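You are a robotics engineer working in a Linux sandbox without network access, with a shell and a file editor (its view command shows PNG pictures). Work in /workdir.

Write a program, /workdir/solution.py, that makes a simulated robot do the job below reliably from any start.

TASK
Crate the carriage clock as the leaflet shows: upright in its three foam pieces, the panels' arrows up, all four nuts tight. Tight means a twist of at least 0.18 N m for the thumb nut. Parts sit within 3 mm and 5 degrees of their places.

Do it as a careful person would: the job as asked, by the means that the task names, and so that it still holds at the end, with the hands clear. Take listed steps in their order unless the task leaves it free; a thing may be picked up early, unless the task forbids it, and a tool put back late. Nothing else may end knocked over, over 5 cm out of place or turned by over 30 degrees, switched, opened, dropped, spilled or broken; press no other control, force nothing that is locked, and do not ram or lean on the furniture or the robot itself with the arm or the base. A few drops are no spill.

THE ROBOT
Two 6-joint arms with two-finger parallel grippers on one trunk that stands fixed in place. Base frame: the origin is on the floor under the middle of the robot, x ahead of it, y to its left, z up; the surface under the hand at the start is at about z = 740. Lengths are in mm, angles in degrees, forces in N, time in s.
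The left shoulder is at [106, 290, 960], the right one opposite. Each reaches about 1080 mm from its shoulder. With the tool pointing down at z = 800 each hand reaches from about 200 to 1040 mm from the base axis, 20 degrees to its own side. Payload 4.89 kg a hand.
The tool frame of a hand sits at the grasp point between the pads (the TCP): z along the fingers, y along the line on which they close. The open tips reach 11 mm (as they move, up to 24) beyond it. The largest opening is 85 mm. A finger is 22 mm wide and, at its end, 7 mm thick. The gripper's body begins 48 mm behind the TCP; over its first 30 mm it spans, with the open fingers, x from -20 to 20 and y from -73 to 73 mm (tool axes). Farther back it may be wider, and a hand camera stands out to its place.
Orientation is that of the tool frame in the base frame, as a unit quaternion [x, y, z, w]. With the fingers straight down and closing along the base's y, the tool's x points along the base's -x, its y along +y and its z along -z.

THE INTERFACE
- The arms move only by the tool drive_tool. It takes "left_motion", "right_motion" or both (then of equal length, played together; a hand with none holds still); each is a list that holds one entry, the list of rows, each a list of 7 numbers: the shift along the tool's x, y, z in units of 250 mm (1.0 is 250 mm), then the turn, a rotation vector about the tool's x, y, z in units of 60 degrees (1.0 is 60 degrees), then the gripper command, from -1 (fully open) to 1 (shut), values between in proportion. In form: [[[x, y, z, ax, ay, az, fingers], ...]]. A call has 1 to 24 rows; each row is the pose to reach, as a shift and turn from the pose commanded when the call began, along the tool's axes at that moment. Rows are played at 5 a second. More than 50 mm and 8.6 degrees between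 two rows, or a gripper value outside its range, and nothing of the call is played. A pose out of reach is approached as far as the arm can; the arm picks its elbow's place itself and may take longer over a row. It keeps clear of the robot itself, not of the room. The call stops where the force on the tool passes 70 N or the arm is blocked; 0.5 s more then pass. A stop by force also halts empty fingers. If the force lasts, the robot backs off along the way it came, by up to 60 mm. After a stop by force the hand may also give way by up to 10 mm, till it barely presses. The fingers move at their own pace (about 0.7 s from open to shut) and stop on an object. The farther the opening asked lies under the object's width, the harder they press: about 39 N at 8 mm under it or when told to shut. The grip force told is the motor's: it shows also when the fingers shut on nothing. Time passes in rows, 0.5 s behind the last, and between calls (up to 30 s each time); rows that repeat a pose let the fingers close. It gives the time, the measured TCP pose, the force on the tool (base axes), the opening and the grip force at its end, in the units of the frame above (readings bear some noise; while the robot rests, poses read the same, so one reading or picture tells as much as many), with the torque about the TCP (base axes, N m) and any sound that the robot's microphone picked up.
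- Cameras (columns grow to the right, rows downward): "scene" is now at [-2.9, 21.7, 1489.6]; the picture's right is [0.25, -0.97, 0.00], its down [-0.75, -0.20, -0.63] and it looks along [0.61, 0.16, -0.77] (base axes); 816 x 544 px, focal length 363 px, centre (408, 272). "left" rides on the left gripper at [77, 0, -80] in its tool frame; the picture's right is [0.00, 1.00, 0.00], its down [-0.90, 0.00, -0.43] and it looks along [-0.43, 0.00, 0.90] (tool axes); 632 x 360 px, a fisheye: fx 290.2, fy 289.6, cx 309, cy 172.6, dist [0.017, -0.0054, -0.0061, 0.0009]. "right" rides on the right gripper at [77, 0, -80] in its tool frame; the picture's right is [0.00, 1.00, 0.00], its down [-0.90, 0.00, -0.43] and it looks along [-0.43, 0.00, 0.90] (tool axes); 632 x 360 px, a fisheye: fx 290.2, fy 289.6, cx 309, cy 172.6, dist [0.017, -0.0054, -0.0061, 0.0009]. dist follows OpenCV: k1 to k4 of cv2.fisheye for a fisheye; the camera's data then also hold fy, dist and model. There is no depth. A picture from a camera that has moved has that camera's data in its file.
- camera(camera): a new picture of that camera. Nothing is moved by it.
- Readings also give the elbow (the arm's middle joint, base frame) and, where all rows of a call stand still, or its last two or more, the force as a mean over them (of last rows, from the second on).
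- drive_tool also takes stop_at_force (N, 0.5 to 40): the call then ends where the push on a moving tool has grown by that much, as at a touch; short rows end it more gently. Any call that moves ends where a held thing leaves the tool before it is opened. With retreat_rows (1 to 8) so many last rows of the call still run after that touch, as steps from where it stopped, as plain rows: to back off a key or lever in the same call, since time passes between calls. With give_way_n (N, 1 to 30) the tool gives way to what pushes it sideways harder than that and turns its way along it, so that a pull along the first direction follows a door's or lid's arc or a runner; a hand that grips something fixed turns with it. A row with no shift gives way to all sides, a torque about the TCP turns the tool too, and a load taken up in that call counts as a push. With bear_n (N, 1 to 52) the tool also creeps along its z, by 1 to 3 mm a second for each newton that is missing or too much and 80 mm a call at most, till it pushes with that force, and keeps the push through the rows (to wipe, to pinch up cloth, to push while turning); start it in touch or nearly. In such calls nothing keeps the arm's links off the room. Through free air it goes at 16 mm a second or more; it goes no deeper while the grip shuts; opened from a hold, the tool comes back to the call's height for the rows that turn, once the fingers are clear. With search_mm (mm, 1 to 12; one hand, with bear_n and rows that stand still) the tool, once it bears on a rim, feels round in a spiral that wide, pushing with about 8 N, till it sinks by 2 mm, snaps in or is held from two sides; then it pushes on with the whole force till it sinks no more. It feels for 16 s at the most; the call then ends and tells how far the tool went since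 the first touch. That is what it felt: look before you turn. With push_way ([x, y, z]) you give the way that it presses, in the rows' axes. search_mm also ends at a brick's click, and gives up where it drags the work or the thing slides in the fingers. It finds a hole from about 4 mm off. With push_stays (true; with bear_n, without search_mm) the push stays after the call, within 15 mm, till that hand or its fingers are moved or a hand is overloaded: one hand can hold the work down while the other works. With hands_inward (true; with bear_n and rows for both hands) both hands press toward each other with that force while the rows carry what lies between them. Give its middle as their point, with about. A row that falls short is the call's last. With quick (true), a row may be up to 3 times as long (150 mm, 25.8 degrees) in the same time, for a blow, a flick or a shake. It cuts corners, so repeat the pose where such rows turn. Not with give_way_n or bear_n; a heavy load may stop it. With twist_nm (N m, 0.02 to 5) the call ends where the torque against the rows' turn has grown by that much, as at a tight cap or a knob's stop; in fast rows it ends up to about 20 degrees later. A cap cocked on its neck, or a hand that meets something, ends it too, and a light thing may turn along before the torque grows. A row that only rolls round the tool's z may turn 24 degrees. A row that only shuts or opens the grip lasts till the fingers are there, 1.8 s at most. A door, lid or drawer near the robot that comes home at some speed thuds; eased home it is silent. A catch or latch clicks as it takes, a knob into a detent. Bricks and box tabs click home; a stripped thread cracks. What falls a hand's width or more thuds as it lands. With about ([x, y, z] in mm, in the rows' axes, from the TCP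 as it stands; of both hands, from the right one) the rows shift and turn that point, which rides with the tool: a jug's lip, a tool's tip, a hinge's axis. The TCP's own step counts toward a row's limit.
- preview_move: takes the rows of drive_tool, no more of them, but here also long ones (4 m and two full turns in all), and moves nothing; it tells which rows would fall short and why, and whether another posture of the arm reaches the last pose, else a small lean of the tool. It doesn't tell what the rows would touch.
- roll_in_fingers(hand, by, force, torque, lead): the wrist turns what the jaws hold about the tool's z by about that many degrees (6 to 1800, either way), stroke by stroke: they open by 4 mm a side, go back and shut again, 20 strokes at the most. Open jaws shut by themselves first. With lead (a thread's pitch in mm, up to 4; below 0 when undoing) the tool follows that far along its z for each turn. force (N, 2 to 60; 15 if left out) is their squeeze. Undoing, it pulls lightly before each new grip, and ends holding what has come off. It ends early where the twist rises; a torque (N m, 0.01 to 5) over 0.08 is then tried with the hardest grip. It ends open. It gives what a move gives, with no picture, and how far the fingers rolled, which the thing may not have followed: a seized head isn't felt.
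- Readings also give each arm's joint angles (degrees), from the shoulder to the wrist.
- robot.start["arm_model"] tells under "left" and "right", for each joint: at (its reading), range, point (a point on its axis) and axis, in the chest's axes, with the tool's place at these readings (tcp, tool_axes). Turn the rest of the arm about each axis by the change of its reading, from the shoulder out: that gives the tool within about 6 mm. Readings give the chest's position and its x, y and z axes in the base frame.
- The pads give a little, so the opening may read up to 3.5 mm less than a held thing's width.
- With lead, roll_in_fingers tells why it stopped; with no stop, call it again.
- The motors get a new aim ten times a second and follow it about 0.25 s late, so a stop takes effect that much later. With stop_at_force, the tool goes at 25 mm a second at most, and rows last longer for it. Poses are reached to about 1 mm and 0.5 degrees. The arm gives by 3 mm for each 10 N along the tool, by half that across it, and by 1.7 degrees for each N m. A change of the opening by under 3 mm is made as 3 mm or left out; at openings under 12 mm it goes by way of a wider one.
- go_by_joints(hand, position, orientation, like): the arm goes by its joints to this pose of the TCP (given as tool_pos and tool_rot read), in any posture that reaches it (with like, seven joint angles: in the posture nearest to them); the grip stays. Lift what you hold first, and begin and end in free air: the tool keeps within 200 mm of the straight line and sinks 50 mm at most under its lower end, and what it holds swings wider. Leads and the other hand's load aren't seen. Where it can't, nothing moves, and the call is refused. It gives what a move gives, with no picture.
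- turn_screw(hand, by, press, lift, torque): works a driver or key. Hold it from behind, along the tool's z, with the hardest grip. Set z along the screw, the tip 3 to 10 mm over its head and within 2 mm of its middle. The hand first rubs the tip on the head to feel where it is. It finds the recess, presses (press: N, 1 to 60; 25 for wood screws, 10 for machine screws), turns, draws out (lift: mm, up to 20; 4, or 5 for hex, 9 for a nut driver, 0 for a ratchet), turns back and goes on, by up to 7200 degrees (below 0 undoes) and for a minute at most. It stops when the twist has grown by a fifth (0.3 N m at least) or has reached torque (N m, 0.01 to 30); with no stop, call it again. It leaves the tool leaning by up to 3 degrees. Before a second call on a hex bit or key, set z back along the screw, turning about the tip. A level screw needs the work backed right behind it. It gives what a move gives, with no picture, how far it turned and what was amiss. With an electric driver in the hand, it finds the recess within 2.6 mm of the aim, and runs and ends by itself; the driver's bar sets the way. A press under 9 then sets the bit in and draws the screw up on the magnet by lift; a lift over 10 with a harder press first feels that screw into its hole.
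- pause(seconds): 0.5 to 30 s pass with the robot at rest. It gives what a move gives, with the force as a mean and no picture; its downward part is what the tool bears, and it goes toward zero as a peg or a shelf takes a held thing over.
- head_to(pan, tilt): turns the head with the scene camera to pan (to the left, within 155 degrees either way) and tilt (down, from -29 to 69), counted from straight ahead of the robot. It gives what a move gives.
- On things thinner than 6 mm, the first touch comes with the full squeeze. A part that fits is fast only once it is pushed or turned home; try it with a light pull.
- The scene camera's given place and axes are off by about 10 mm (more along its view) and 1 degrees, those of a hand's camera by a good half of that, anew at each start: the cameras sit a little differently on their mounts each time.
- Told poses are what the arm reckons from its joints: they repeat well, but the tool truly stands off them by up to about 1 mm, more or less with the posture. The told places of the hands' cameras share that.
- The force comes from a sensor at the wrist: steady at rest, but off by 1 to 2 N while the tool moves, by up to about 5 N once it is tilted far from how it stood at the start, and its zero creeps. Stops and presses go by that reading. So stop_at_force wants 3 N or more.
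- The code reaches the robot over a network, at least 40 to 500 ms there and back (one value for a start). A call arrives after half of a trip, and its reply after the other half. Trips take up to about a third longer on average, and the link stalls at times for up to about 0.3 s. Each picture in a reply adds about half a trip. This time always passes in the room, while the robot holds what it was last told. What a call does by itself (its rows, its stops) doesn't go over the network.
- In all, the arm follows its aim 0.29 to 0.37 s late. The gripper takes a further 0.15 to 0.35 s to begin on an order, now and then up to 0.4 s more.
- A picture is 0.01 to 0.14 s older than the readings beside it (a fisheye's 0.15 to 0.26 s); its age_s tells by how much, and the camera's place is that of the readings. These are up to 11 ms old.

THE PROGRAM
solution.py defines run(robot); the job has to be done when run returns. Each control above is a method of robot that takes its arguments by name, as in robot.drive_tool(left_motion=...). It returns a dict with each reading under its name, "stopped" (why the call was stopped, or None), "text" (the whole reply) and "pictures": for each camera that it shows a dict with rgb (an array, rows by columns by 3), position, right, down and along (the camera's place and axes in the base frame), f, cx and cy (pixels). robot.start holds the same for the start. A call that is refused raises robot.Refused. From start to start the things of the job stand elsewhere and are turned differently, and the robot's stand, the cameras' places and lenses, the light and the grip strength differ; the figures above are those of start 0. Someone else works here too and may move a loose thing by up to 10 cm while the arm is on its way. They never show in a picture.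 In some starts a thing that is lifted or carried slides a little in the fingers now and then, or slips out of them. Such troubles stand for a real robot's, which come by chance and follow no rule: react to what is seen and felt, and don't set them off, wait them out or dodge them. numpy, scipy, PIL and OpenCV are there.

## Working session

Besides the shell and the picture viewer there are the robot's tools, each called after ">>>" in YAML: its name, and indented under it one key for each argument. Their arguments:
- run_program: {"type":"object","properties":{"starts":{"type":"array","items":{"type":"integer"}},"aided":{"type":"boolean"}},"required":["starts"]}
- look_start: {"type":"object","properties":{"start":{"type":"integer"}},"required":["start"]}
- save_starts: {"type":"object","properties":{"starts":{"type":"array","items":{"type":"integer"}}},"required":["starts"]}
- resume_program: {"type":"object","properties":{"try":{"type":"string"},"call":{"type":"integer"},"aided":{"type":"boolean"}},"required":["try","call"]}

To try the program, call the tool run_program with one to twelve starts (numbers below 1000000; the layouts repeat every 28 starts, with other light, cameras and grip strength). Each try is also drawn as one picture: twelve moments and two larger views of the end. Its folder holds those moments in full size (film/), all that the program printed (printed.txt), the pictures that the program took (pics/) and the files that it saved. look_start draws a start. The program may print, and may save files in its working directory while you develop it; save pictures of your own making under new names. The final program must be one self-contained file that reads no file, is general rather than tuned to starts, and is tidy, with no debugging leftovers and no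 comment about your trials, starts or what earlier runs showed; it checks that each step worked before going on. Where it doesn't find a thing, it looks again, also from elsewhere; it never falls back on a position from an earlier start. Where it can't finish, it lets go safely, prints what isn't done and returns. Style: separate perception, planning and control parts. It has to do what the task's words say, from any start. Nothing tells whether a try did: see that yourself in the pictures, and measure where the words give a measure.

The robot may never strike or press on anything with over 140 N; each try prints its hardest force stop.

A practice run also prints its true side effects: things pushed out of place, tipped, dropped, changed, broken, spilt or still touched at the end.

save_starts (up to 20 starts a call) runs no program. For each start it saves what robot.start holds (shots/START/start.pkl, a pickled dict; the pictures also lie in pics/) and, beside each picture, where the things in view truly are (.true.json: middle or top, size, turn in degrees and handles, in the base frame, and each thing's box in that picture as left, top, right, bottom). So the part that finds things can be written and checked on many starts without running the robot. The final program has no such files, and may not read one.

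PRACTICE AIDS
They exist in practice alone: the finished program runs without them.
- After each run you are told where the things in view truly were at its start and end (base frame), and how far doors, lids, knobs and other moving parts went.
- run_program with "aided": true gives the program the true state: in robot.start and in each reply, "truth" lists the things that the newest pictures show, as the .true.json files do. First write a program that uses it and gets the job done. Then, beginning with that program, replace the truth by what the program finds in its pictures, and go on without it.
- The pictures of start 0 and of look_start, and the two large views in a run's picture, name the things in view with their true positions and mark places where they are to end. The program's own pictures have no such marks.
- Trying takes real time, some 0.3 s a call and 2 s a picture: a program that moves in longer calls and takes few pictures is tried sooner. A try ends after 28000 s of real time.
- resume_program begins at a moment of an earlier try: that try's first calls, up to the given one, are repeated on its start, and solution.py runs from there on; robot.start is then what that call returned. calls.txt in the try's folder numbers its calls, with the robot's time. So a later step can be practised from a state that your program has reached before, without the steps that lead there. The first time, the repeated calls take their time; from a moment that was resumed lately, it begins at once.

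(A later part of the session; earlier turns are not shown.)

>>> run_program:
  starts: [0]
  aided: true

```text
start 0: the program ran to its end; ended at 73 s after 48 calls; force stops 0; side effects: none; picture: runs/003_start0/film.png
truly, at the start (base frame, mm): crate base middle [577.0, 220.0, 826.0], turned -92.0 degrees; foam cradle middle [486.0, 394.0, 757.0], turned -82.0 degrees; foam collar middle [750.0, 567.0, 767.0], turned 26.0 degrees; foam pad middle [468.0, 590.0, 750.0], turned -173.0 degrees; carriage clock middle [607.0, 412.0, 778.0], turned 23.0 degrees; corner post middle [495.0, -124.0, 769.0], turned 8.0 degrees; side panel middle [424.0, -211.0, 800.0], turned -98.0 degrees; corner post middle [405.0, -45.0, 795.0], turned 71.0 degrees; side panel middle [463.0, -217.0, 800.0], turned -98.0 degrees; corner post middle [411.0, 76.0, 795.0], turned -179.0 degrees; side panel middle [505.0, -238.0, 800.0], turned -98.0 degrees; corner post middle [404.0, 125.0, 795.0], turned 47.0 degrees; side panel middle [543.0, -229.0, 800.0], turned -98.0 degrees; crate top middle [763.0, -153.0, 750.0], turned 86.0 degrees; clamp bar middle [589.0, -14.0, 746.0], turned -87.0 degrees; clamp bar middle [641.0, -5.0, 746.0], turned -90.0 degrees
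truly, at the end (base frame, mm): crate base middle [577.0, 219.0, 826.0], turned -92.0 degrees; foam cradle middle [486.0, 394.0, 757.0], turned -82.0 degrees; foam collar middle [750.0, 567.0, 767.0], turned 26.0 degrees; foam pad middle [468.0, 590.0, 750.0], turned -173.0 degrees; carriage clock middle [687.0, 436.0, 778.0], turned 22.0 degrees; corner post middle [495.0, -124.0, 769.0], turned 8.0 degrees; side panel middle [424.0, -211.0, 800.0], turned -98.0 degrees; corner post middle [405.0, -45.0, 795.0], turned 71.0 degrees; side panel middle [463.0, -217.0, 800.0], turned -98.0 degrees; corner post middle [411.0, 76.0, 795.0], turned -179.0 degrees; side panel middle [505.0, -238.0, 800.0], turned -98.0 degrees; corner post middle [404.0, 125.0, 795.0], turned 47.0 degrees; side panel middle [543.0, -229.0, 800.0], turned -98.0 degrees; crate top middle [763.0, -153.0, 750.0], turned 86.0 degrees; clamp bar middle [589.0, -14.0, 746.0], turned -87.0 degrees; clamp bar middle [641.0, -5.0, 746.0], turned -90.0 degrees
.  907.8] err [-0.69  0.1   0.29] [ 0.31  0.01 -0.18] F [-0.9, -0.1, 0.7] w 85.1 None t 11.7
go right [ 500.    0. 1080.] err [ 0.7 -0.9  0.3] [-0.11 -0.34 -0.11] F [0.0, -0.2, -0.3] w 85.1 None t 14.3
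go right [612.3 220.  994.7] err [-20.07 -37.5   12.51] [-0.06 -4.18 -0.25] F [-0.2, -0.7, 0.5] w 85.1 None t 16.6
go right [534.4 146.1 926.5] err [-0.45 -0.43  0.83] [-0.18 -0.08  0.18] F [0.7, 0.5, 1.2] w 85.1 None t 19.8
go right [ 500.    0. 1080.] err [-1.2  1.2 -0.1] [ 0.11 -0.34  0.34] F [-0.5, -0.5, 0.1] w 85.1 None t 22.7
go right [443.2 100.  904.7] err [-0.16 -0.4   0.03] [ 0.19  0.15 -0.31] F [-0.1, -0.6, 0.2] w 85.1 None t 24.8
go right [379.9  51.3 916. ] err [-0.3  -0.23  0.92] [0.1  0.01 0.09] F [0.3, 0.7, 1.0] w 85.1 None t 28.2
go right [ 500.    0. 1080.] err [ 0.3 -0.1 -1.9] [ 0.11  0.34 -0.11] F [-0.6, -0.1, 0.3] w 85.1 None t 31.0
go right [ 519.2 -220.   914.7] err [0.   0.6  0.52] [-0.25  0.04  0.06] F [-0.2, -0.4, 0.6] w 85.1 None t 33.5
go right [ 484.  -308.2  900. ] err [ 0.3  -0.1   0.42] [ 0.2   0.08 -0.21] F [0.0, 0.5, 1.6] w 85.1 None t 37.6
go right [ 600. -100. 1080.] err [-0.1 -0.1 -1. ] [-0.11 -0.11  0.23] F [-0.4, -0.6, 0.3] w 85.1 None t 41.2
go right [ 781.2 -153.   849.3] err [-0.11 -0.1  -0.05] [0.11 0.13 0.02] F [-0.6, -0.6, 0.0] w 85.1 None t 43.7
go right [636.7 -10.  829.6] err [-0.57  0.1   0.56] [0.11 0.13 0.02] F [0.1, -0.9, 0.2] w 85.1 None t 46.1
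go right [ 500. -200. 1080.] err [-0.2 -1.5 -1.1] [-0.11 -0.11  0.  ] F [0.1, -0.3, 0.0] w 85.1 None t 49.1
go left [507.7 394.  849.6] err [0.23 1.   0.06] [0.23 0.13 0.03] F [-0.7, 0.1, 0.0] w 85.1 None t 51.4
go left [489.7 590.  839.6] err [-0.07 -0.1   0.96] [-0.08 -0.33 -0.24] F [-0.7, 0.0, 0.4] w 85.1 None t 53.8
go left [614.5 412.  872.2] err [-0.71 -1.2  -0.1 ] [-0.01  0.46  0.23] F [-0.3, 0.3, -0.2] w 85.1 None t 56.2
go left [578.3 461.7 863.1] err [0.79 0.22 0.07] [-0.67 -0.21  0.15] F [1.0, -1.5, 0.0] w 85.1 None t 59.5
go left [ 600.  500. 1050.] err [ 0.1 -0.2 -0.9] [-0.23  0.11  0.  ] F [0.1, -0.4, 0.0] w 85.1 None t 62.5
go left [768.2 567.  889.3] err [-0.21 -1.2  -1.25] [0.55 0.24 0.19] F [-0.9, 0.3, 0.0] w 85.1 None t 64.8
go left [ 450.  300. 1050.] err [-0.7  0.6 -0.7] [-0.46  0.    0.  ] F [0.7, -0.1, -0.1] w 85.1 None t 68.2
go left [461.2 260.  789.6] err [ 0.13 -0.8  -0.5 ] [0.11 0.12 0.01] F [-0.3, -0.5, -0.1] w 85.1 None t 70.5
go left [506.8 220.  888.1] err [-0.23  0.    0.66] [-0.11 -0.2   0.01] F [0.6, -0.7, -0.2] w 85.1 None t 72.5
```

```bash
cd /workdir; ls runs/003_start0 runs/003_start0/pics | head -30; ls runs/003_start0/pics | wc -l; head -c 6000 runs/003_start0/printed.txt | tail -c 3200; head -5 runs/003_start0/calls.txt
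cat > dev/mont.py <<'E'
import pickle,sys,cv2,numpy as np
def mont(ims,names,out,cols=2,sc=1.5):
    o=[]
    for im,n in zip(ims,names):
        im=cv2.resize(np.ascontiguousarray(im[:,:,::-1]),None,fx=sc,fy=sc,interpolation=cv2.INTER_CUBIC); cv2.putText(im,str(n),(5,20),0,.7,(0,255,255),2); o.append(im)
    while len(o)%cols: o.append(o[0]*0)
    cv2.imwrite(out,np.vstack([np.hstack(o[i:i+cols]) for i in range(0,len(o),cols)]))
if __name__=='__main__':
    L=pickle.load(open(sys.argv[1],'rb')); a,b=int(sys.argv[2]),int(sys.argv[3])
    mont([l['pic']['rgb'] for l in L[a:b]],[l['name'] for l in L[a:b]],sys.argv[4])
E
python3 dev/mont.py runs/003_start0/log.pkl 0 4 /tmp/a.png;python3 dev/mont.py runs/003_start0/log.pkl 4 10 /tmp/b.png;python3 dev/mont.py runs/003_start0/log.pkl 10 20 /tmp/c.png
```

```text
runs/003_start0:
calls.txt
film
film.png
log.pkl
pics
printed.txt
solution.py

runs/003_start0/pics:
000_left.json
000_left.png
000_right.json
000_right.png
000_scene.json
000_scene.png
002_left.json
002_left.png
006_right.json
006_right.png
008_right.json
008_right.png
010_right.json
010_right.png
013_right.json
013_right.png
016_right.json
016_right.png
019_right.json
019_right.png
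46
0, -0.05, 0.0]
right_grip_width: 85.1
right_finger_force: 0.0
right_joint angles: [19.5, 12.5, 0.0, 94.0, 106.4, 90.0, 19.5]
right_elbow: [144.1, -383.1, 1374.9]
left joints allow a turn about the tool's z of: [140.0, -200.0]
chest position: [0.0, 0.1, 960.1]
chest axes: [[1.0, 0.0001, 0.0], [-0.0001, 1.0, 0.0], [0.0, 0.0, 1.0]]
head pan, tilt: [14.6, 50.7]
dict_keys(['stopped', 'text', 't', 'left_tool_pos', 'left_tool_rot', 'left_force', 'left_ft_torque', 'left_grip_width', 'left_finger_force', 'left_joint angles', 'left_elbow', 'right_tool_pos', 'right_tool_rot', 'right_force', 'right_ft_torque', 'right_grip_width', 'right_finger_force', 'right_joint angles', 'right_elbow', "left joints allow a turn about the tool's z of", 'chest position', 'chest axes', 'head pan, tilt', 'truth', 'pictures']) dict_keys([]) 1.4069926738739014
taken
dict_keys(['stopped', 'text', 'taken', 'truth', 'pictures']) 1.0860810279846191
go right [ 500.    0. 1080.] err [-0.2 -0.1  0.2] [ 0.11 -0.11  0.  ] F [-0.2, -0.7, 0.6] w 85.1 None t 3.2
go right [ 603.   110.  1022.9] err [-0.14 -0.2  -0.19] [ 0.03 -0.05  0.11] F [-0.9, 0.1, 0.3] w 85.1 None t 5.3
go right [740.1 220.  987.8] err [-0.19  0.4  -0.51] [-0.11  0.13  0.02] F [-0.8, -0.3, 0.1] w 85.1 None t 7.6
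go right [740.1  50.  987.8] err [ 0.61 -0.3   0.09] [-0.2   0.01  0.16] F [-0.2, 0.3, 0.1] w 85.1 None t 9.8
go right [740.1  50.  907.8] err [-0.69  0.1   0.29] [ 0.31  0.01 -0.18] F [-0.9, -0.1, 0.7] w 85.1 None t 11.7
go right [ 500.    0. 1080.] err [ 0.7 -0.9  0.3] [-0.11 -0.34 -0.11] F [0.0, -0.2, -0.3] w 85.1 None t 14.3
go right [612.3 220.  994.7] err [-20.07 -37.5   12.51] [-0.06 -4.18 -0.25] F [-0.2, -0.7, 0.5] w 85.1 None t 16.6
go right [534.4 146.1 926.5] err [-0.45 -0.43  0.83] [-0.18 -0.08  0.18] F [0.7, 0.5, 1.2] w 85.1 None t 19.8
go right [ 500.    0. 1080.] err [-1.2  1.2 -0.1] [ 0.11 -0.34  0.34] F [-0.5, -0.5, 0.1] w 85.1 None t 22.7
go right [443.2 100.  904.7] err [-0.16 -0.4   0.03] [ 0.19  0.15 -0.31] F [-0.1, -0.6, 0.2] w 85.1 None t 24.8
go right [379.9  51.3 916. ] err [-0.3  -0.23  0.92] [0.1  0.01 0.09] F [0.3, 0.7, 1.0] w 85.1 None t 28.2
go right [ 500.    0. 1080.] err [ 0.3 -0.1 -1.9] [ 0.11  0.34 -0.11] F [-0.6, -0.1, 0.3] w 85.1 None t 31.0
go right [ 519.2 -220.   914.7] err [0.   0.6  0.52] [-0.25  0.04  0.06] F [-0.2, -0.4, 0.6] w 85.1 None t 33.5
go right [ 484.  -308.2  900. ] err [ 0.3  -0.1   0.42] [ 0.2   0.08 -0.21] F [0.0, 0.5, 1.6] w 85.1 None t 37.6
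go right [ 600. -100. 1080.] err [-0.1 -0.1 -1. ] [-0.11 -0.11  0.23] F [-0.4, -0.6, 0.3] w 85.1 None t 41.2
go right [ 781.2 -153.   849.3] err [-0.11 -0.1  -0.05] [0.11 0.13 0.02] F [-0.6, -0.6, 0.0] w 85.1 None t 43.7
go right [636.7 -10.  829.6] err [-0.57  0.1   0.56] [0.11 0.13 0.02] F [0.1, -0.9, 0.2] w 85.1 None t 46.1
go right [ 500. -200. 1080.] err [-0.2 -1.5 -1.1] [-0.11 -0.11  0.  ] F [0.1, -0.3, 0.0] w 85.1 None t 49.1
go left [507.7 394.  849.6] err [0.23 1.   0.06] [0.23 0.13 0.03] F [-0.7, 0.1, 0.0] w 85.1 None t 51.4
go left [489.7 590.  839.6] err [-0.07 -0.1   0.96] [-0.08 -0.33 -0.24] F [-0.7, 0.0, 0.4] w 85.1 None t 53.8
go left [614.5 412.  872.2] err [-0.71 -1.2  -0.1 ] [-0.01  0.46  0.23] F1 1.4 s drive_tool
2 1.6 s camera
3 3.2 s drive_tool
4 5.3 s drive_tool
5 5.6 s camera
```

View /tmp/a.png

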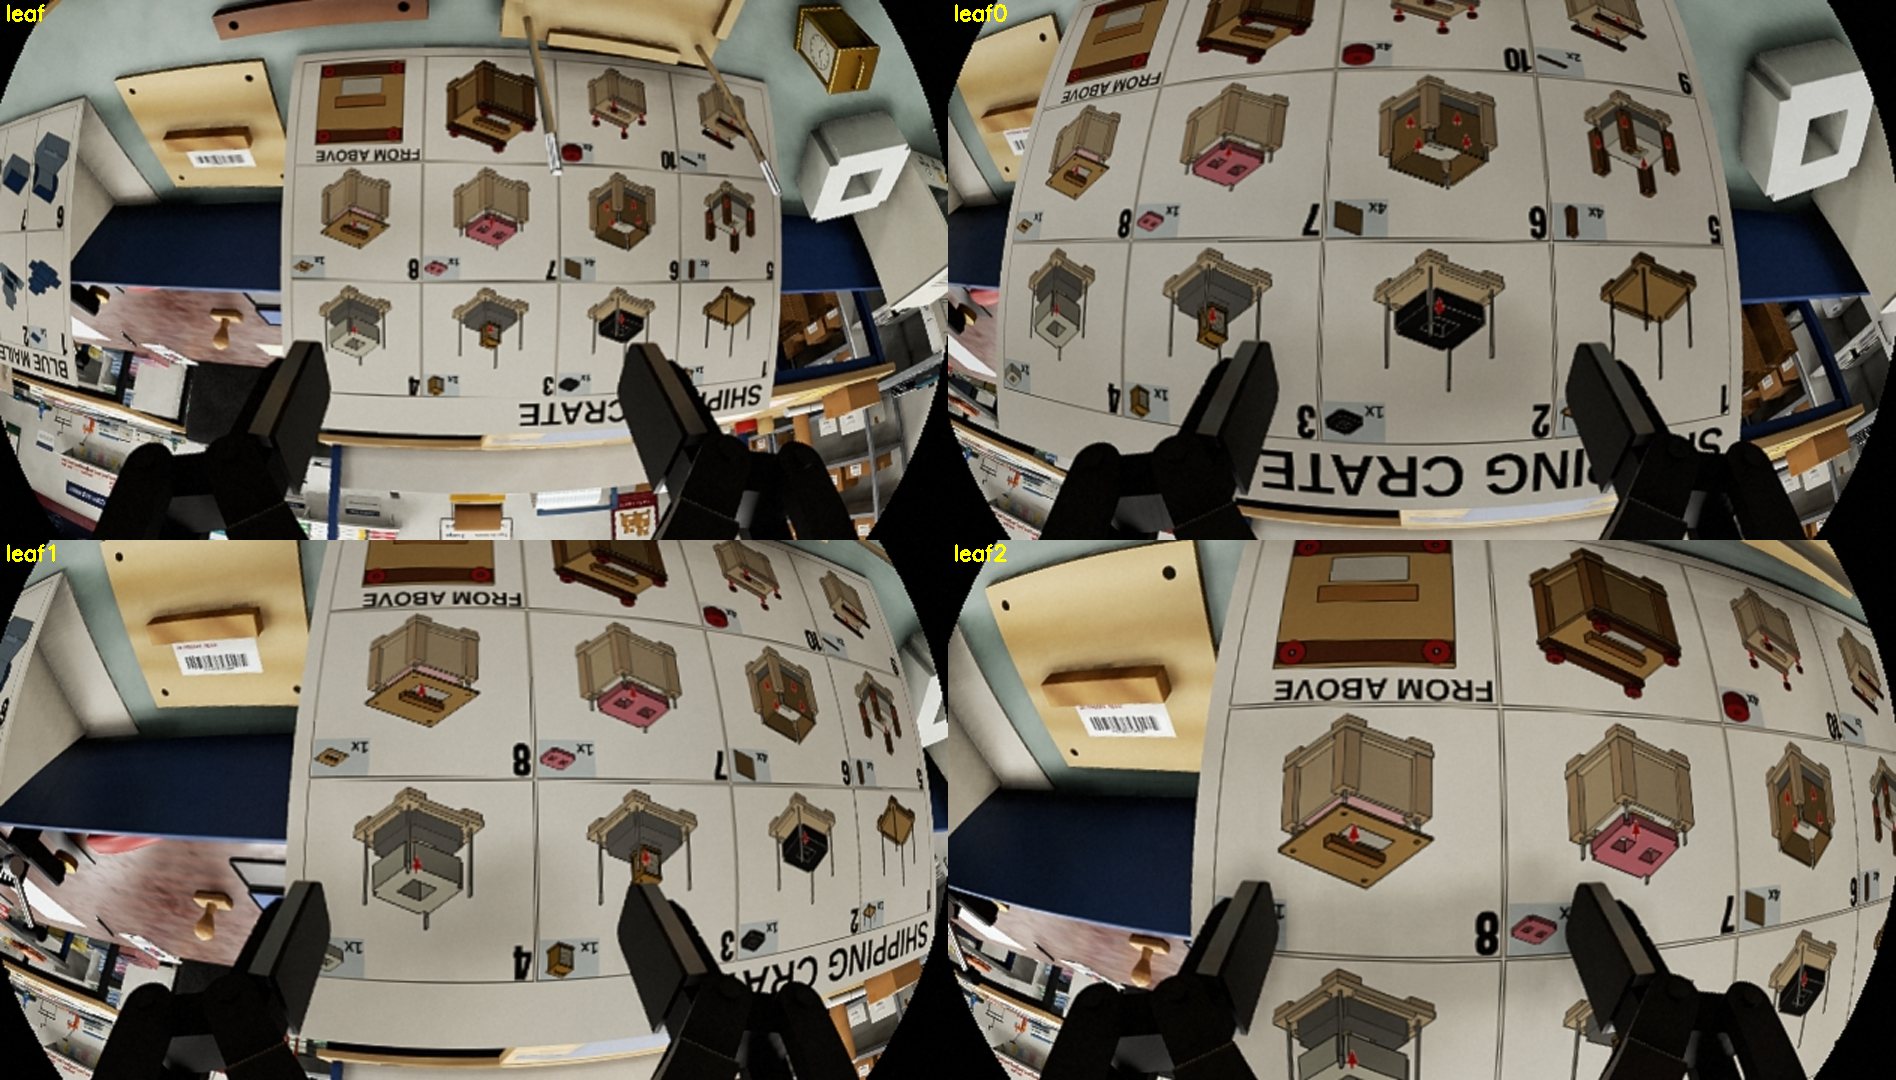

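View /tmp/b.png

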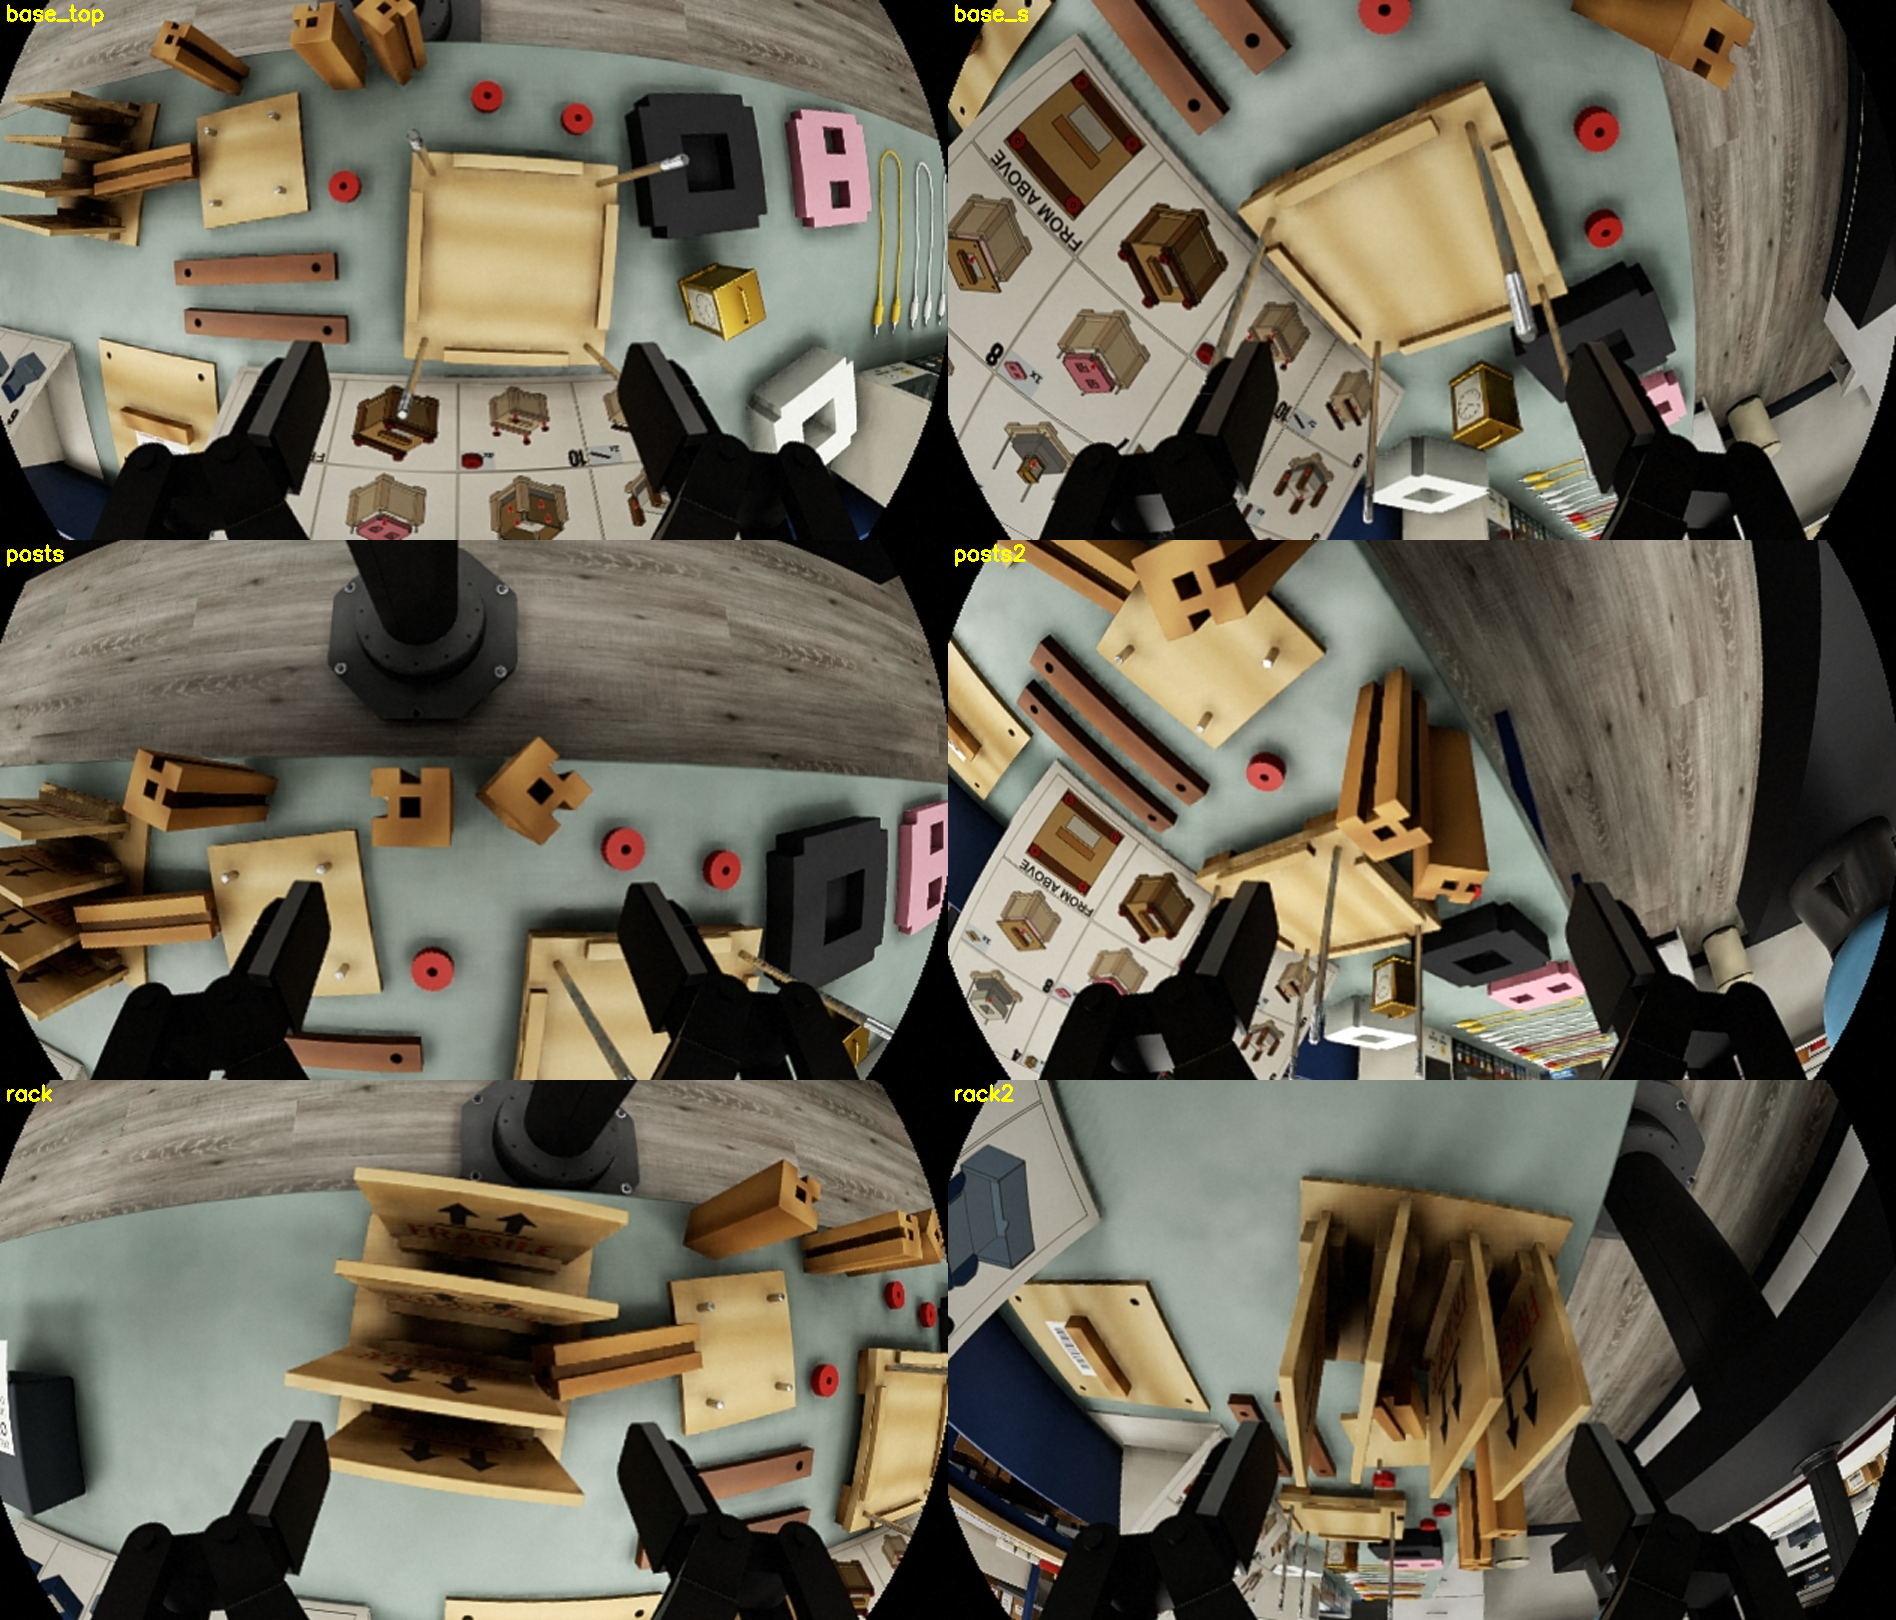

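View /tmp/c.png

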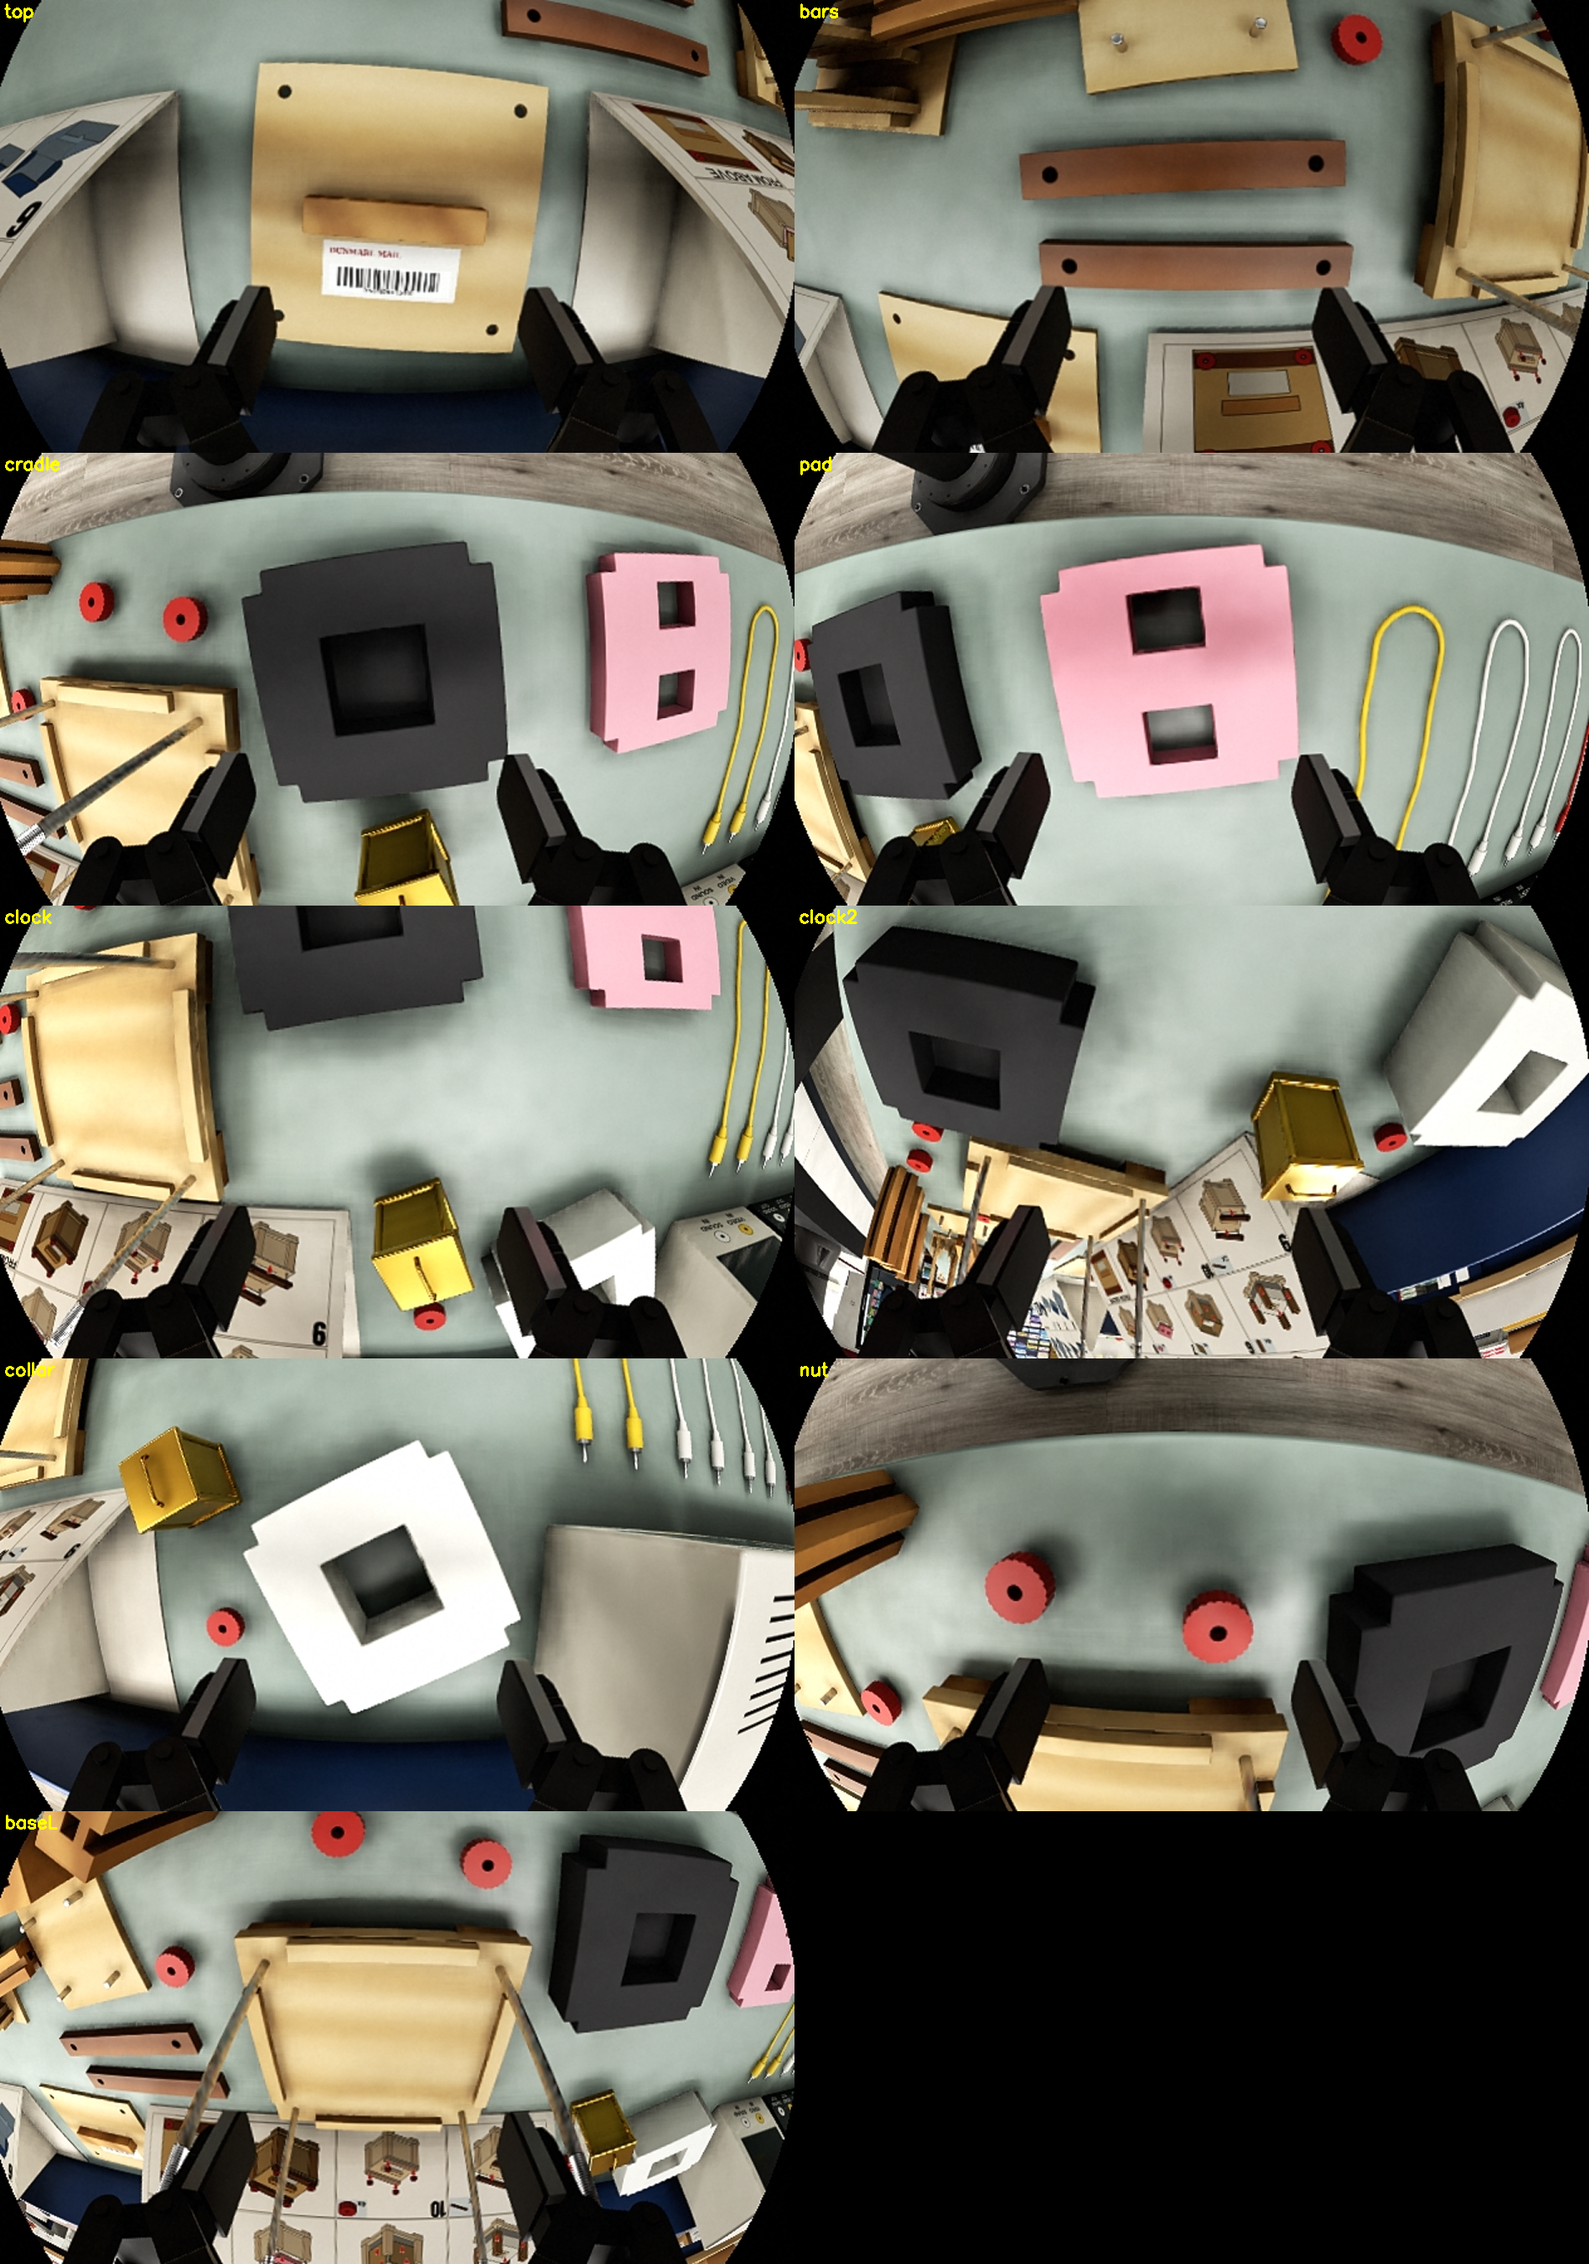

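```bash
cd /workdir; head -c 3600 runs/003_start0/printed.txt | tail -c 1000; python3 - <<'E'
import pickle,cv2,numpy as np
L=pickle.load(open('runs/003_start0/log.pkl','rb'))
def c(i,x0,y0,x1,y1):
    im=L[i]['pic']['rgb'][y0:y1,x0:x1,::-1][::-1,::-1]
    return cv2.resize(np.ascontiguousarray(im),(600,560),interpolation=cv2.INTER_LANCZOS4)
a=np.hstack([c(1,125,160,245,275),c(1,270,35,390,150),c(2,365,55,475,160)])
b=np.hstack([c(3,200,105,340,245),c(3,365,0,490,115),c(3,205,0,355,115)])
cv2.imwrite('/tmp/a.png',np.vstack([a,b]))
E
```

```text
15.8, 0.0, 112.8, 97.1, 89.8, -31.3]
left_elbow: [-35.1, 354.0, 1369.0]
right_tool_pos: [550.5, -103.9, 1021.9]
right_tool_rot: [0.0, 1.0, 0.0, 0.0]
right_force: [-0.4, 0.1, -0.1]
right_ft_torque: [0.0, -0.05, 0.0]
right_grip_width: 85.1
right_finger_force: 0.0
right_joint angles: [19.5, 12.5, 0.0, 94.0, 106.4, 90.0, 19.5]
right_elbow: [144.1, -383.1, 1374.9]
left joints allow a turn about the tool's z of: [140.0, -200.0]
chest position: [0.0, 0.1, 960.1]
chest axes: [[1.0, 0.0001, 0.0], [-0.0001, 1.0, 0.0], [0.0, 0.0, 1.0]]
head pan, tilt: [14.6, 50.7]
dict_keys(['stopped', 'text', 't', 'left_tool_pos', 'left_tool_rot', 'left_force', 'left_ft_torque', 'left_grip_width', 'left_finger_force', 'left_joint angles', 'left_elbow', 'right_tool_pos', 'right_tool_rot', 'right_force', 'right_ft_torque', 'right_grip_width', 'right_finger_force', 'right_joint angles', 'right_elbow', "left joints allow a turn about the tool's z of", 'chest position', 'chest axes', 'head pan, tilt', 'truth', 'pictu
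```

View /tmp/a.png

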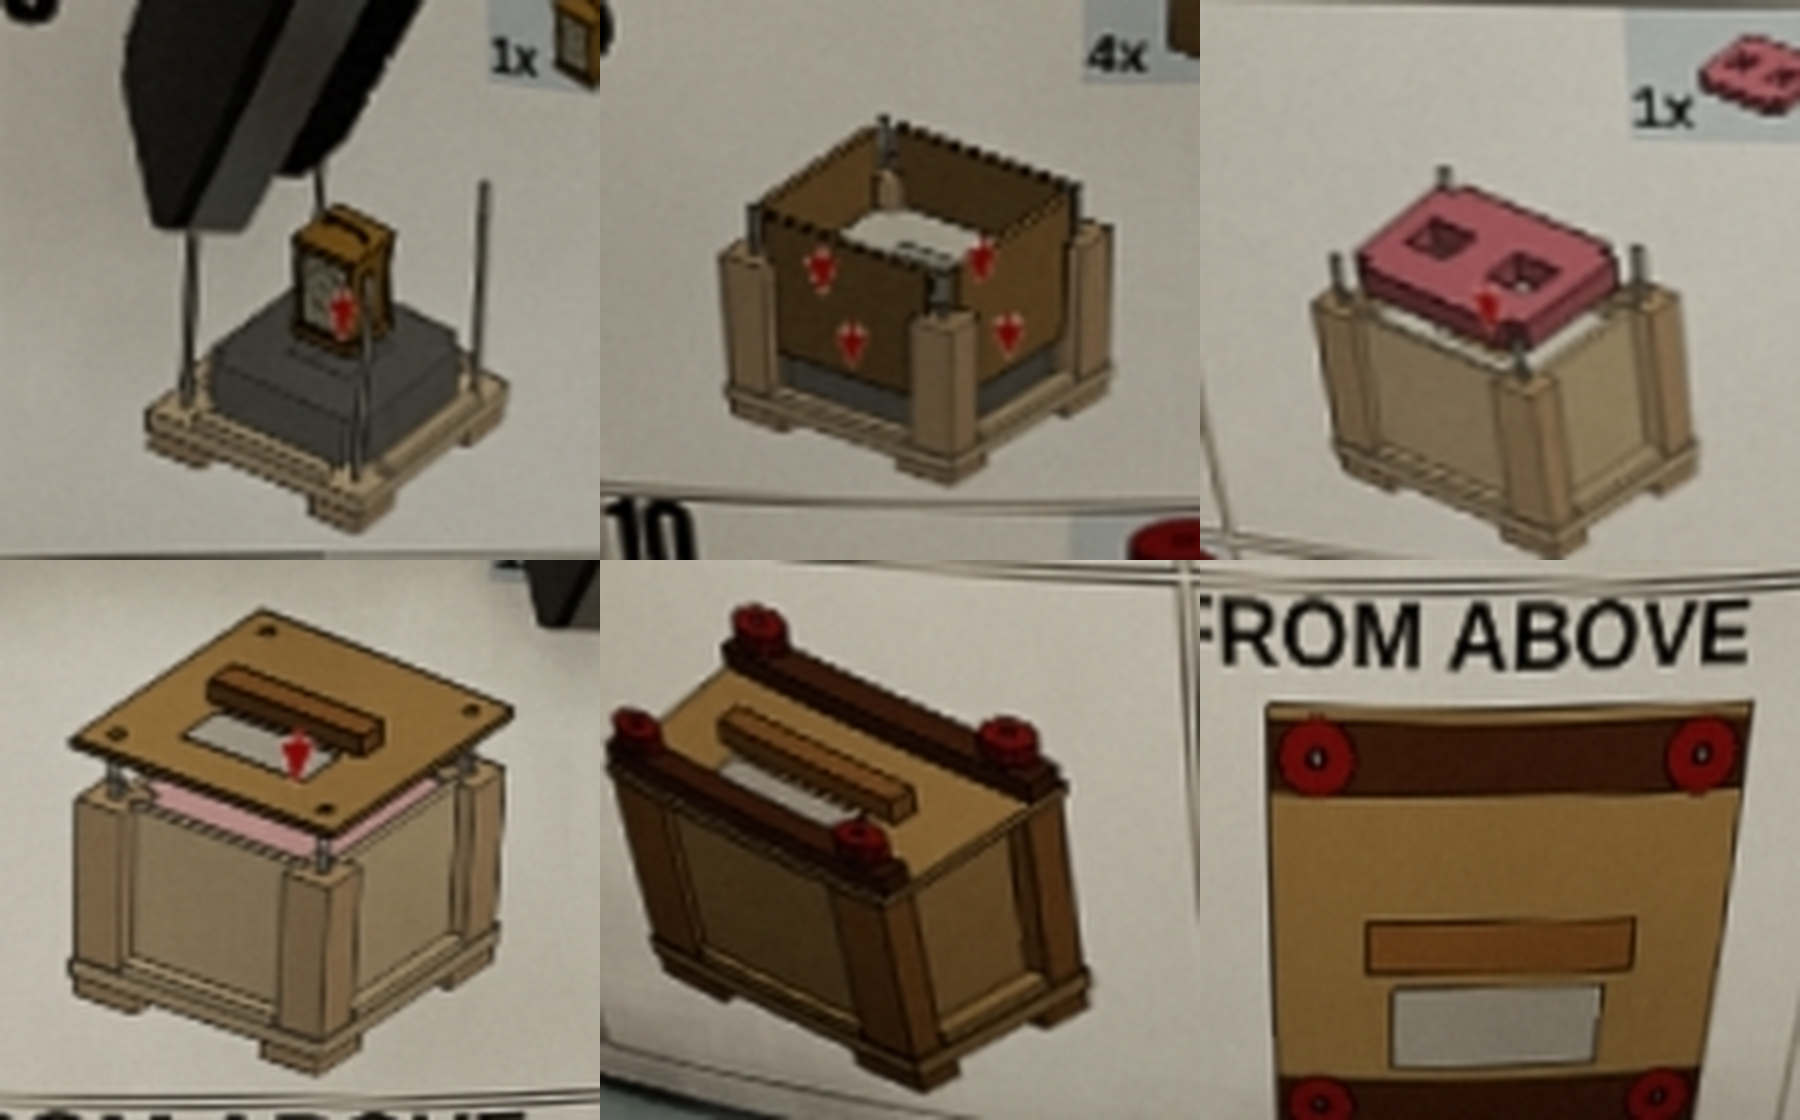

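```bash
cd /workdir
python3 - <<'E'
import pickle,numpy as np,cv2
from scipy.spatial.transform import Rotation as Rot
L=pickle.load(open('runs/003_start0/log.pkl','rb'))
for l in L:
    p=l['pic'];T=l['T'];C=np.eye(4);C[:3,:3]=np.c_[p['right'],p['down'],p['along']];C[:3,3]=p['position']
    D=np.linalg.inv(T)@C
    print(l['hand'],l['name'],np.round(D[:3,3],2),np.round(Rot.from_matrix(D[:3,:3]).as_euler('xyz',degrees=True),2),p['age_s'])
ims=[]
for s in range(0,14):
    st=pickle.load(open(f'shots/{s}/start.pkl','rb'))
    for h in ['left','right']:
        p=st['pictures'][h]
        c=p['rgb'][215:300,160:470,::-1].copy()
        c[:,55]=(0,0,255); c[13,:]=(0,0,255); c[:,255]=(0,0,255)
        cv2.putText(c,'%d%s %s'%(s,h[0],np.round(p['position']-np.array(st[h+'_tool_pos']),1)),(2,80),0,.4,(0,255,255),1)
        ims.append(c)
cv2.imwrite('/tmp/a.png',cv2.resize(np.vstack([np.hstack(ims[i:i+4]) for i in range(0,28,4)]),None,fx=1.4,fy=1.4))
print({(st['pictures'][h]['f'],st['pictures'][h]['cx'],st['pictures'][h]['cy'],st['pictures'][h]['rgb'].shape) for s in range(28) for st in [pickle.load(open(f'shots/{s}/start.pkl','rb'))] for h in ['left','right']})
E
```

```text
right leaf [ 77.62  -0.49 -78.58] [-25.57   0.18  89.92] 0.208
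right leaf0 [ 77.34  -0.38 -78.4 ] [-2.560e+01  3.000e-02  8.999e+01] 0.207
right leaf1 [ 77.45  -0.14 -78.46] [-2.552e+01 -5.000e-02  8.987e+01] 0.216
right leaf2 [ 77.22  -0.28 -78.24] [-2.560e+01  1.000e-02  8.998e+01] 0.215
right base_top [ 76.03  -0.28 -78.75] [-2.56e+01 -5.00e-02  9.00e+01] 0.193
right base_s [ 77.48  -0.16 -78.32] [-2.545e+01 -4.000e-02  9.002e+01] 0.223
right posts [ 75.95  -0.55 -78.9 ] [-25.52   0.14  90.  ] 0.191
right posts2 [ 77.7   -0.41 -78.53] [-25.49  -0.    89.99] 0.192
right rack [ 76.02  -0.44 -78.61] [-2.566e+01 -6.000e-02  8.995e+01] 0.194
right rack2 [ 77.5   -0.09 -78.45] [-2.549e+01 -8.000e-02  8.994e+01] 0.194
right top [ 76.32  -0.48 -78.33] [-2.553e+01  3.000e-02  8.994e+01] 0.207
right bars [ 76.02  -0.58 -78.73] [-2.556e+01  1.000e-02  8.994e+01] 0.206
left cradle [ 75.56  -0.96 -80.42] [-2.567e+01  2.000e-02  8.992e+01] 0.222
left pad [ 75.06  -1.37 -80.36] [-25.5    0.12  89.99] 0.208
left clock [ 75.41  -0.98 -80.  ] [-2.570e+01 -2.000e-02  8.988e+01] 0.207
left clock2 [ 75.41   0.69 -79.19] [-2.548e+01  2.000e-02  8.993e+01] 0.217
left collar [ 75.26  -1.03 -80.5 ] [-2.561e+01  5.000e-02  8.995e+01] 0.219
left nut [ 75.49  -0.97 -79.99] [-2.557e+01 -1.000e-02  8.996e+01] 0.215
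left baseL [ 75.6   -1.16 -79.5 ] [-2.557e+01 -4.000e-02  8.995e+01] 0.224
{(290.2, 309.0, 172.6, (360, 632, 3))}
```

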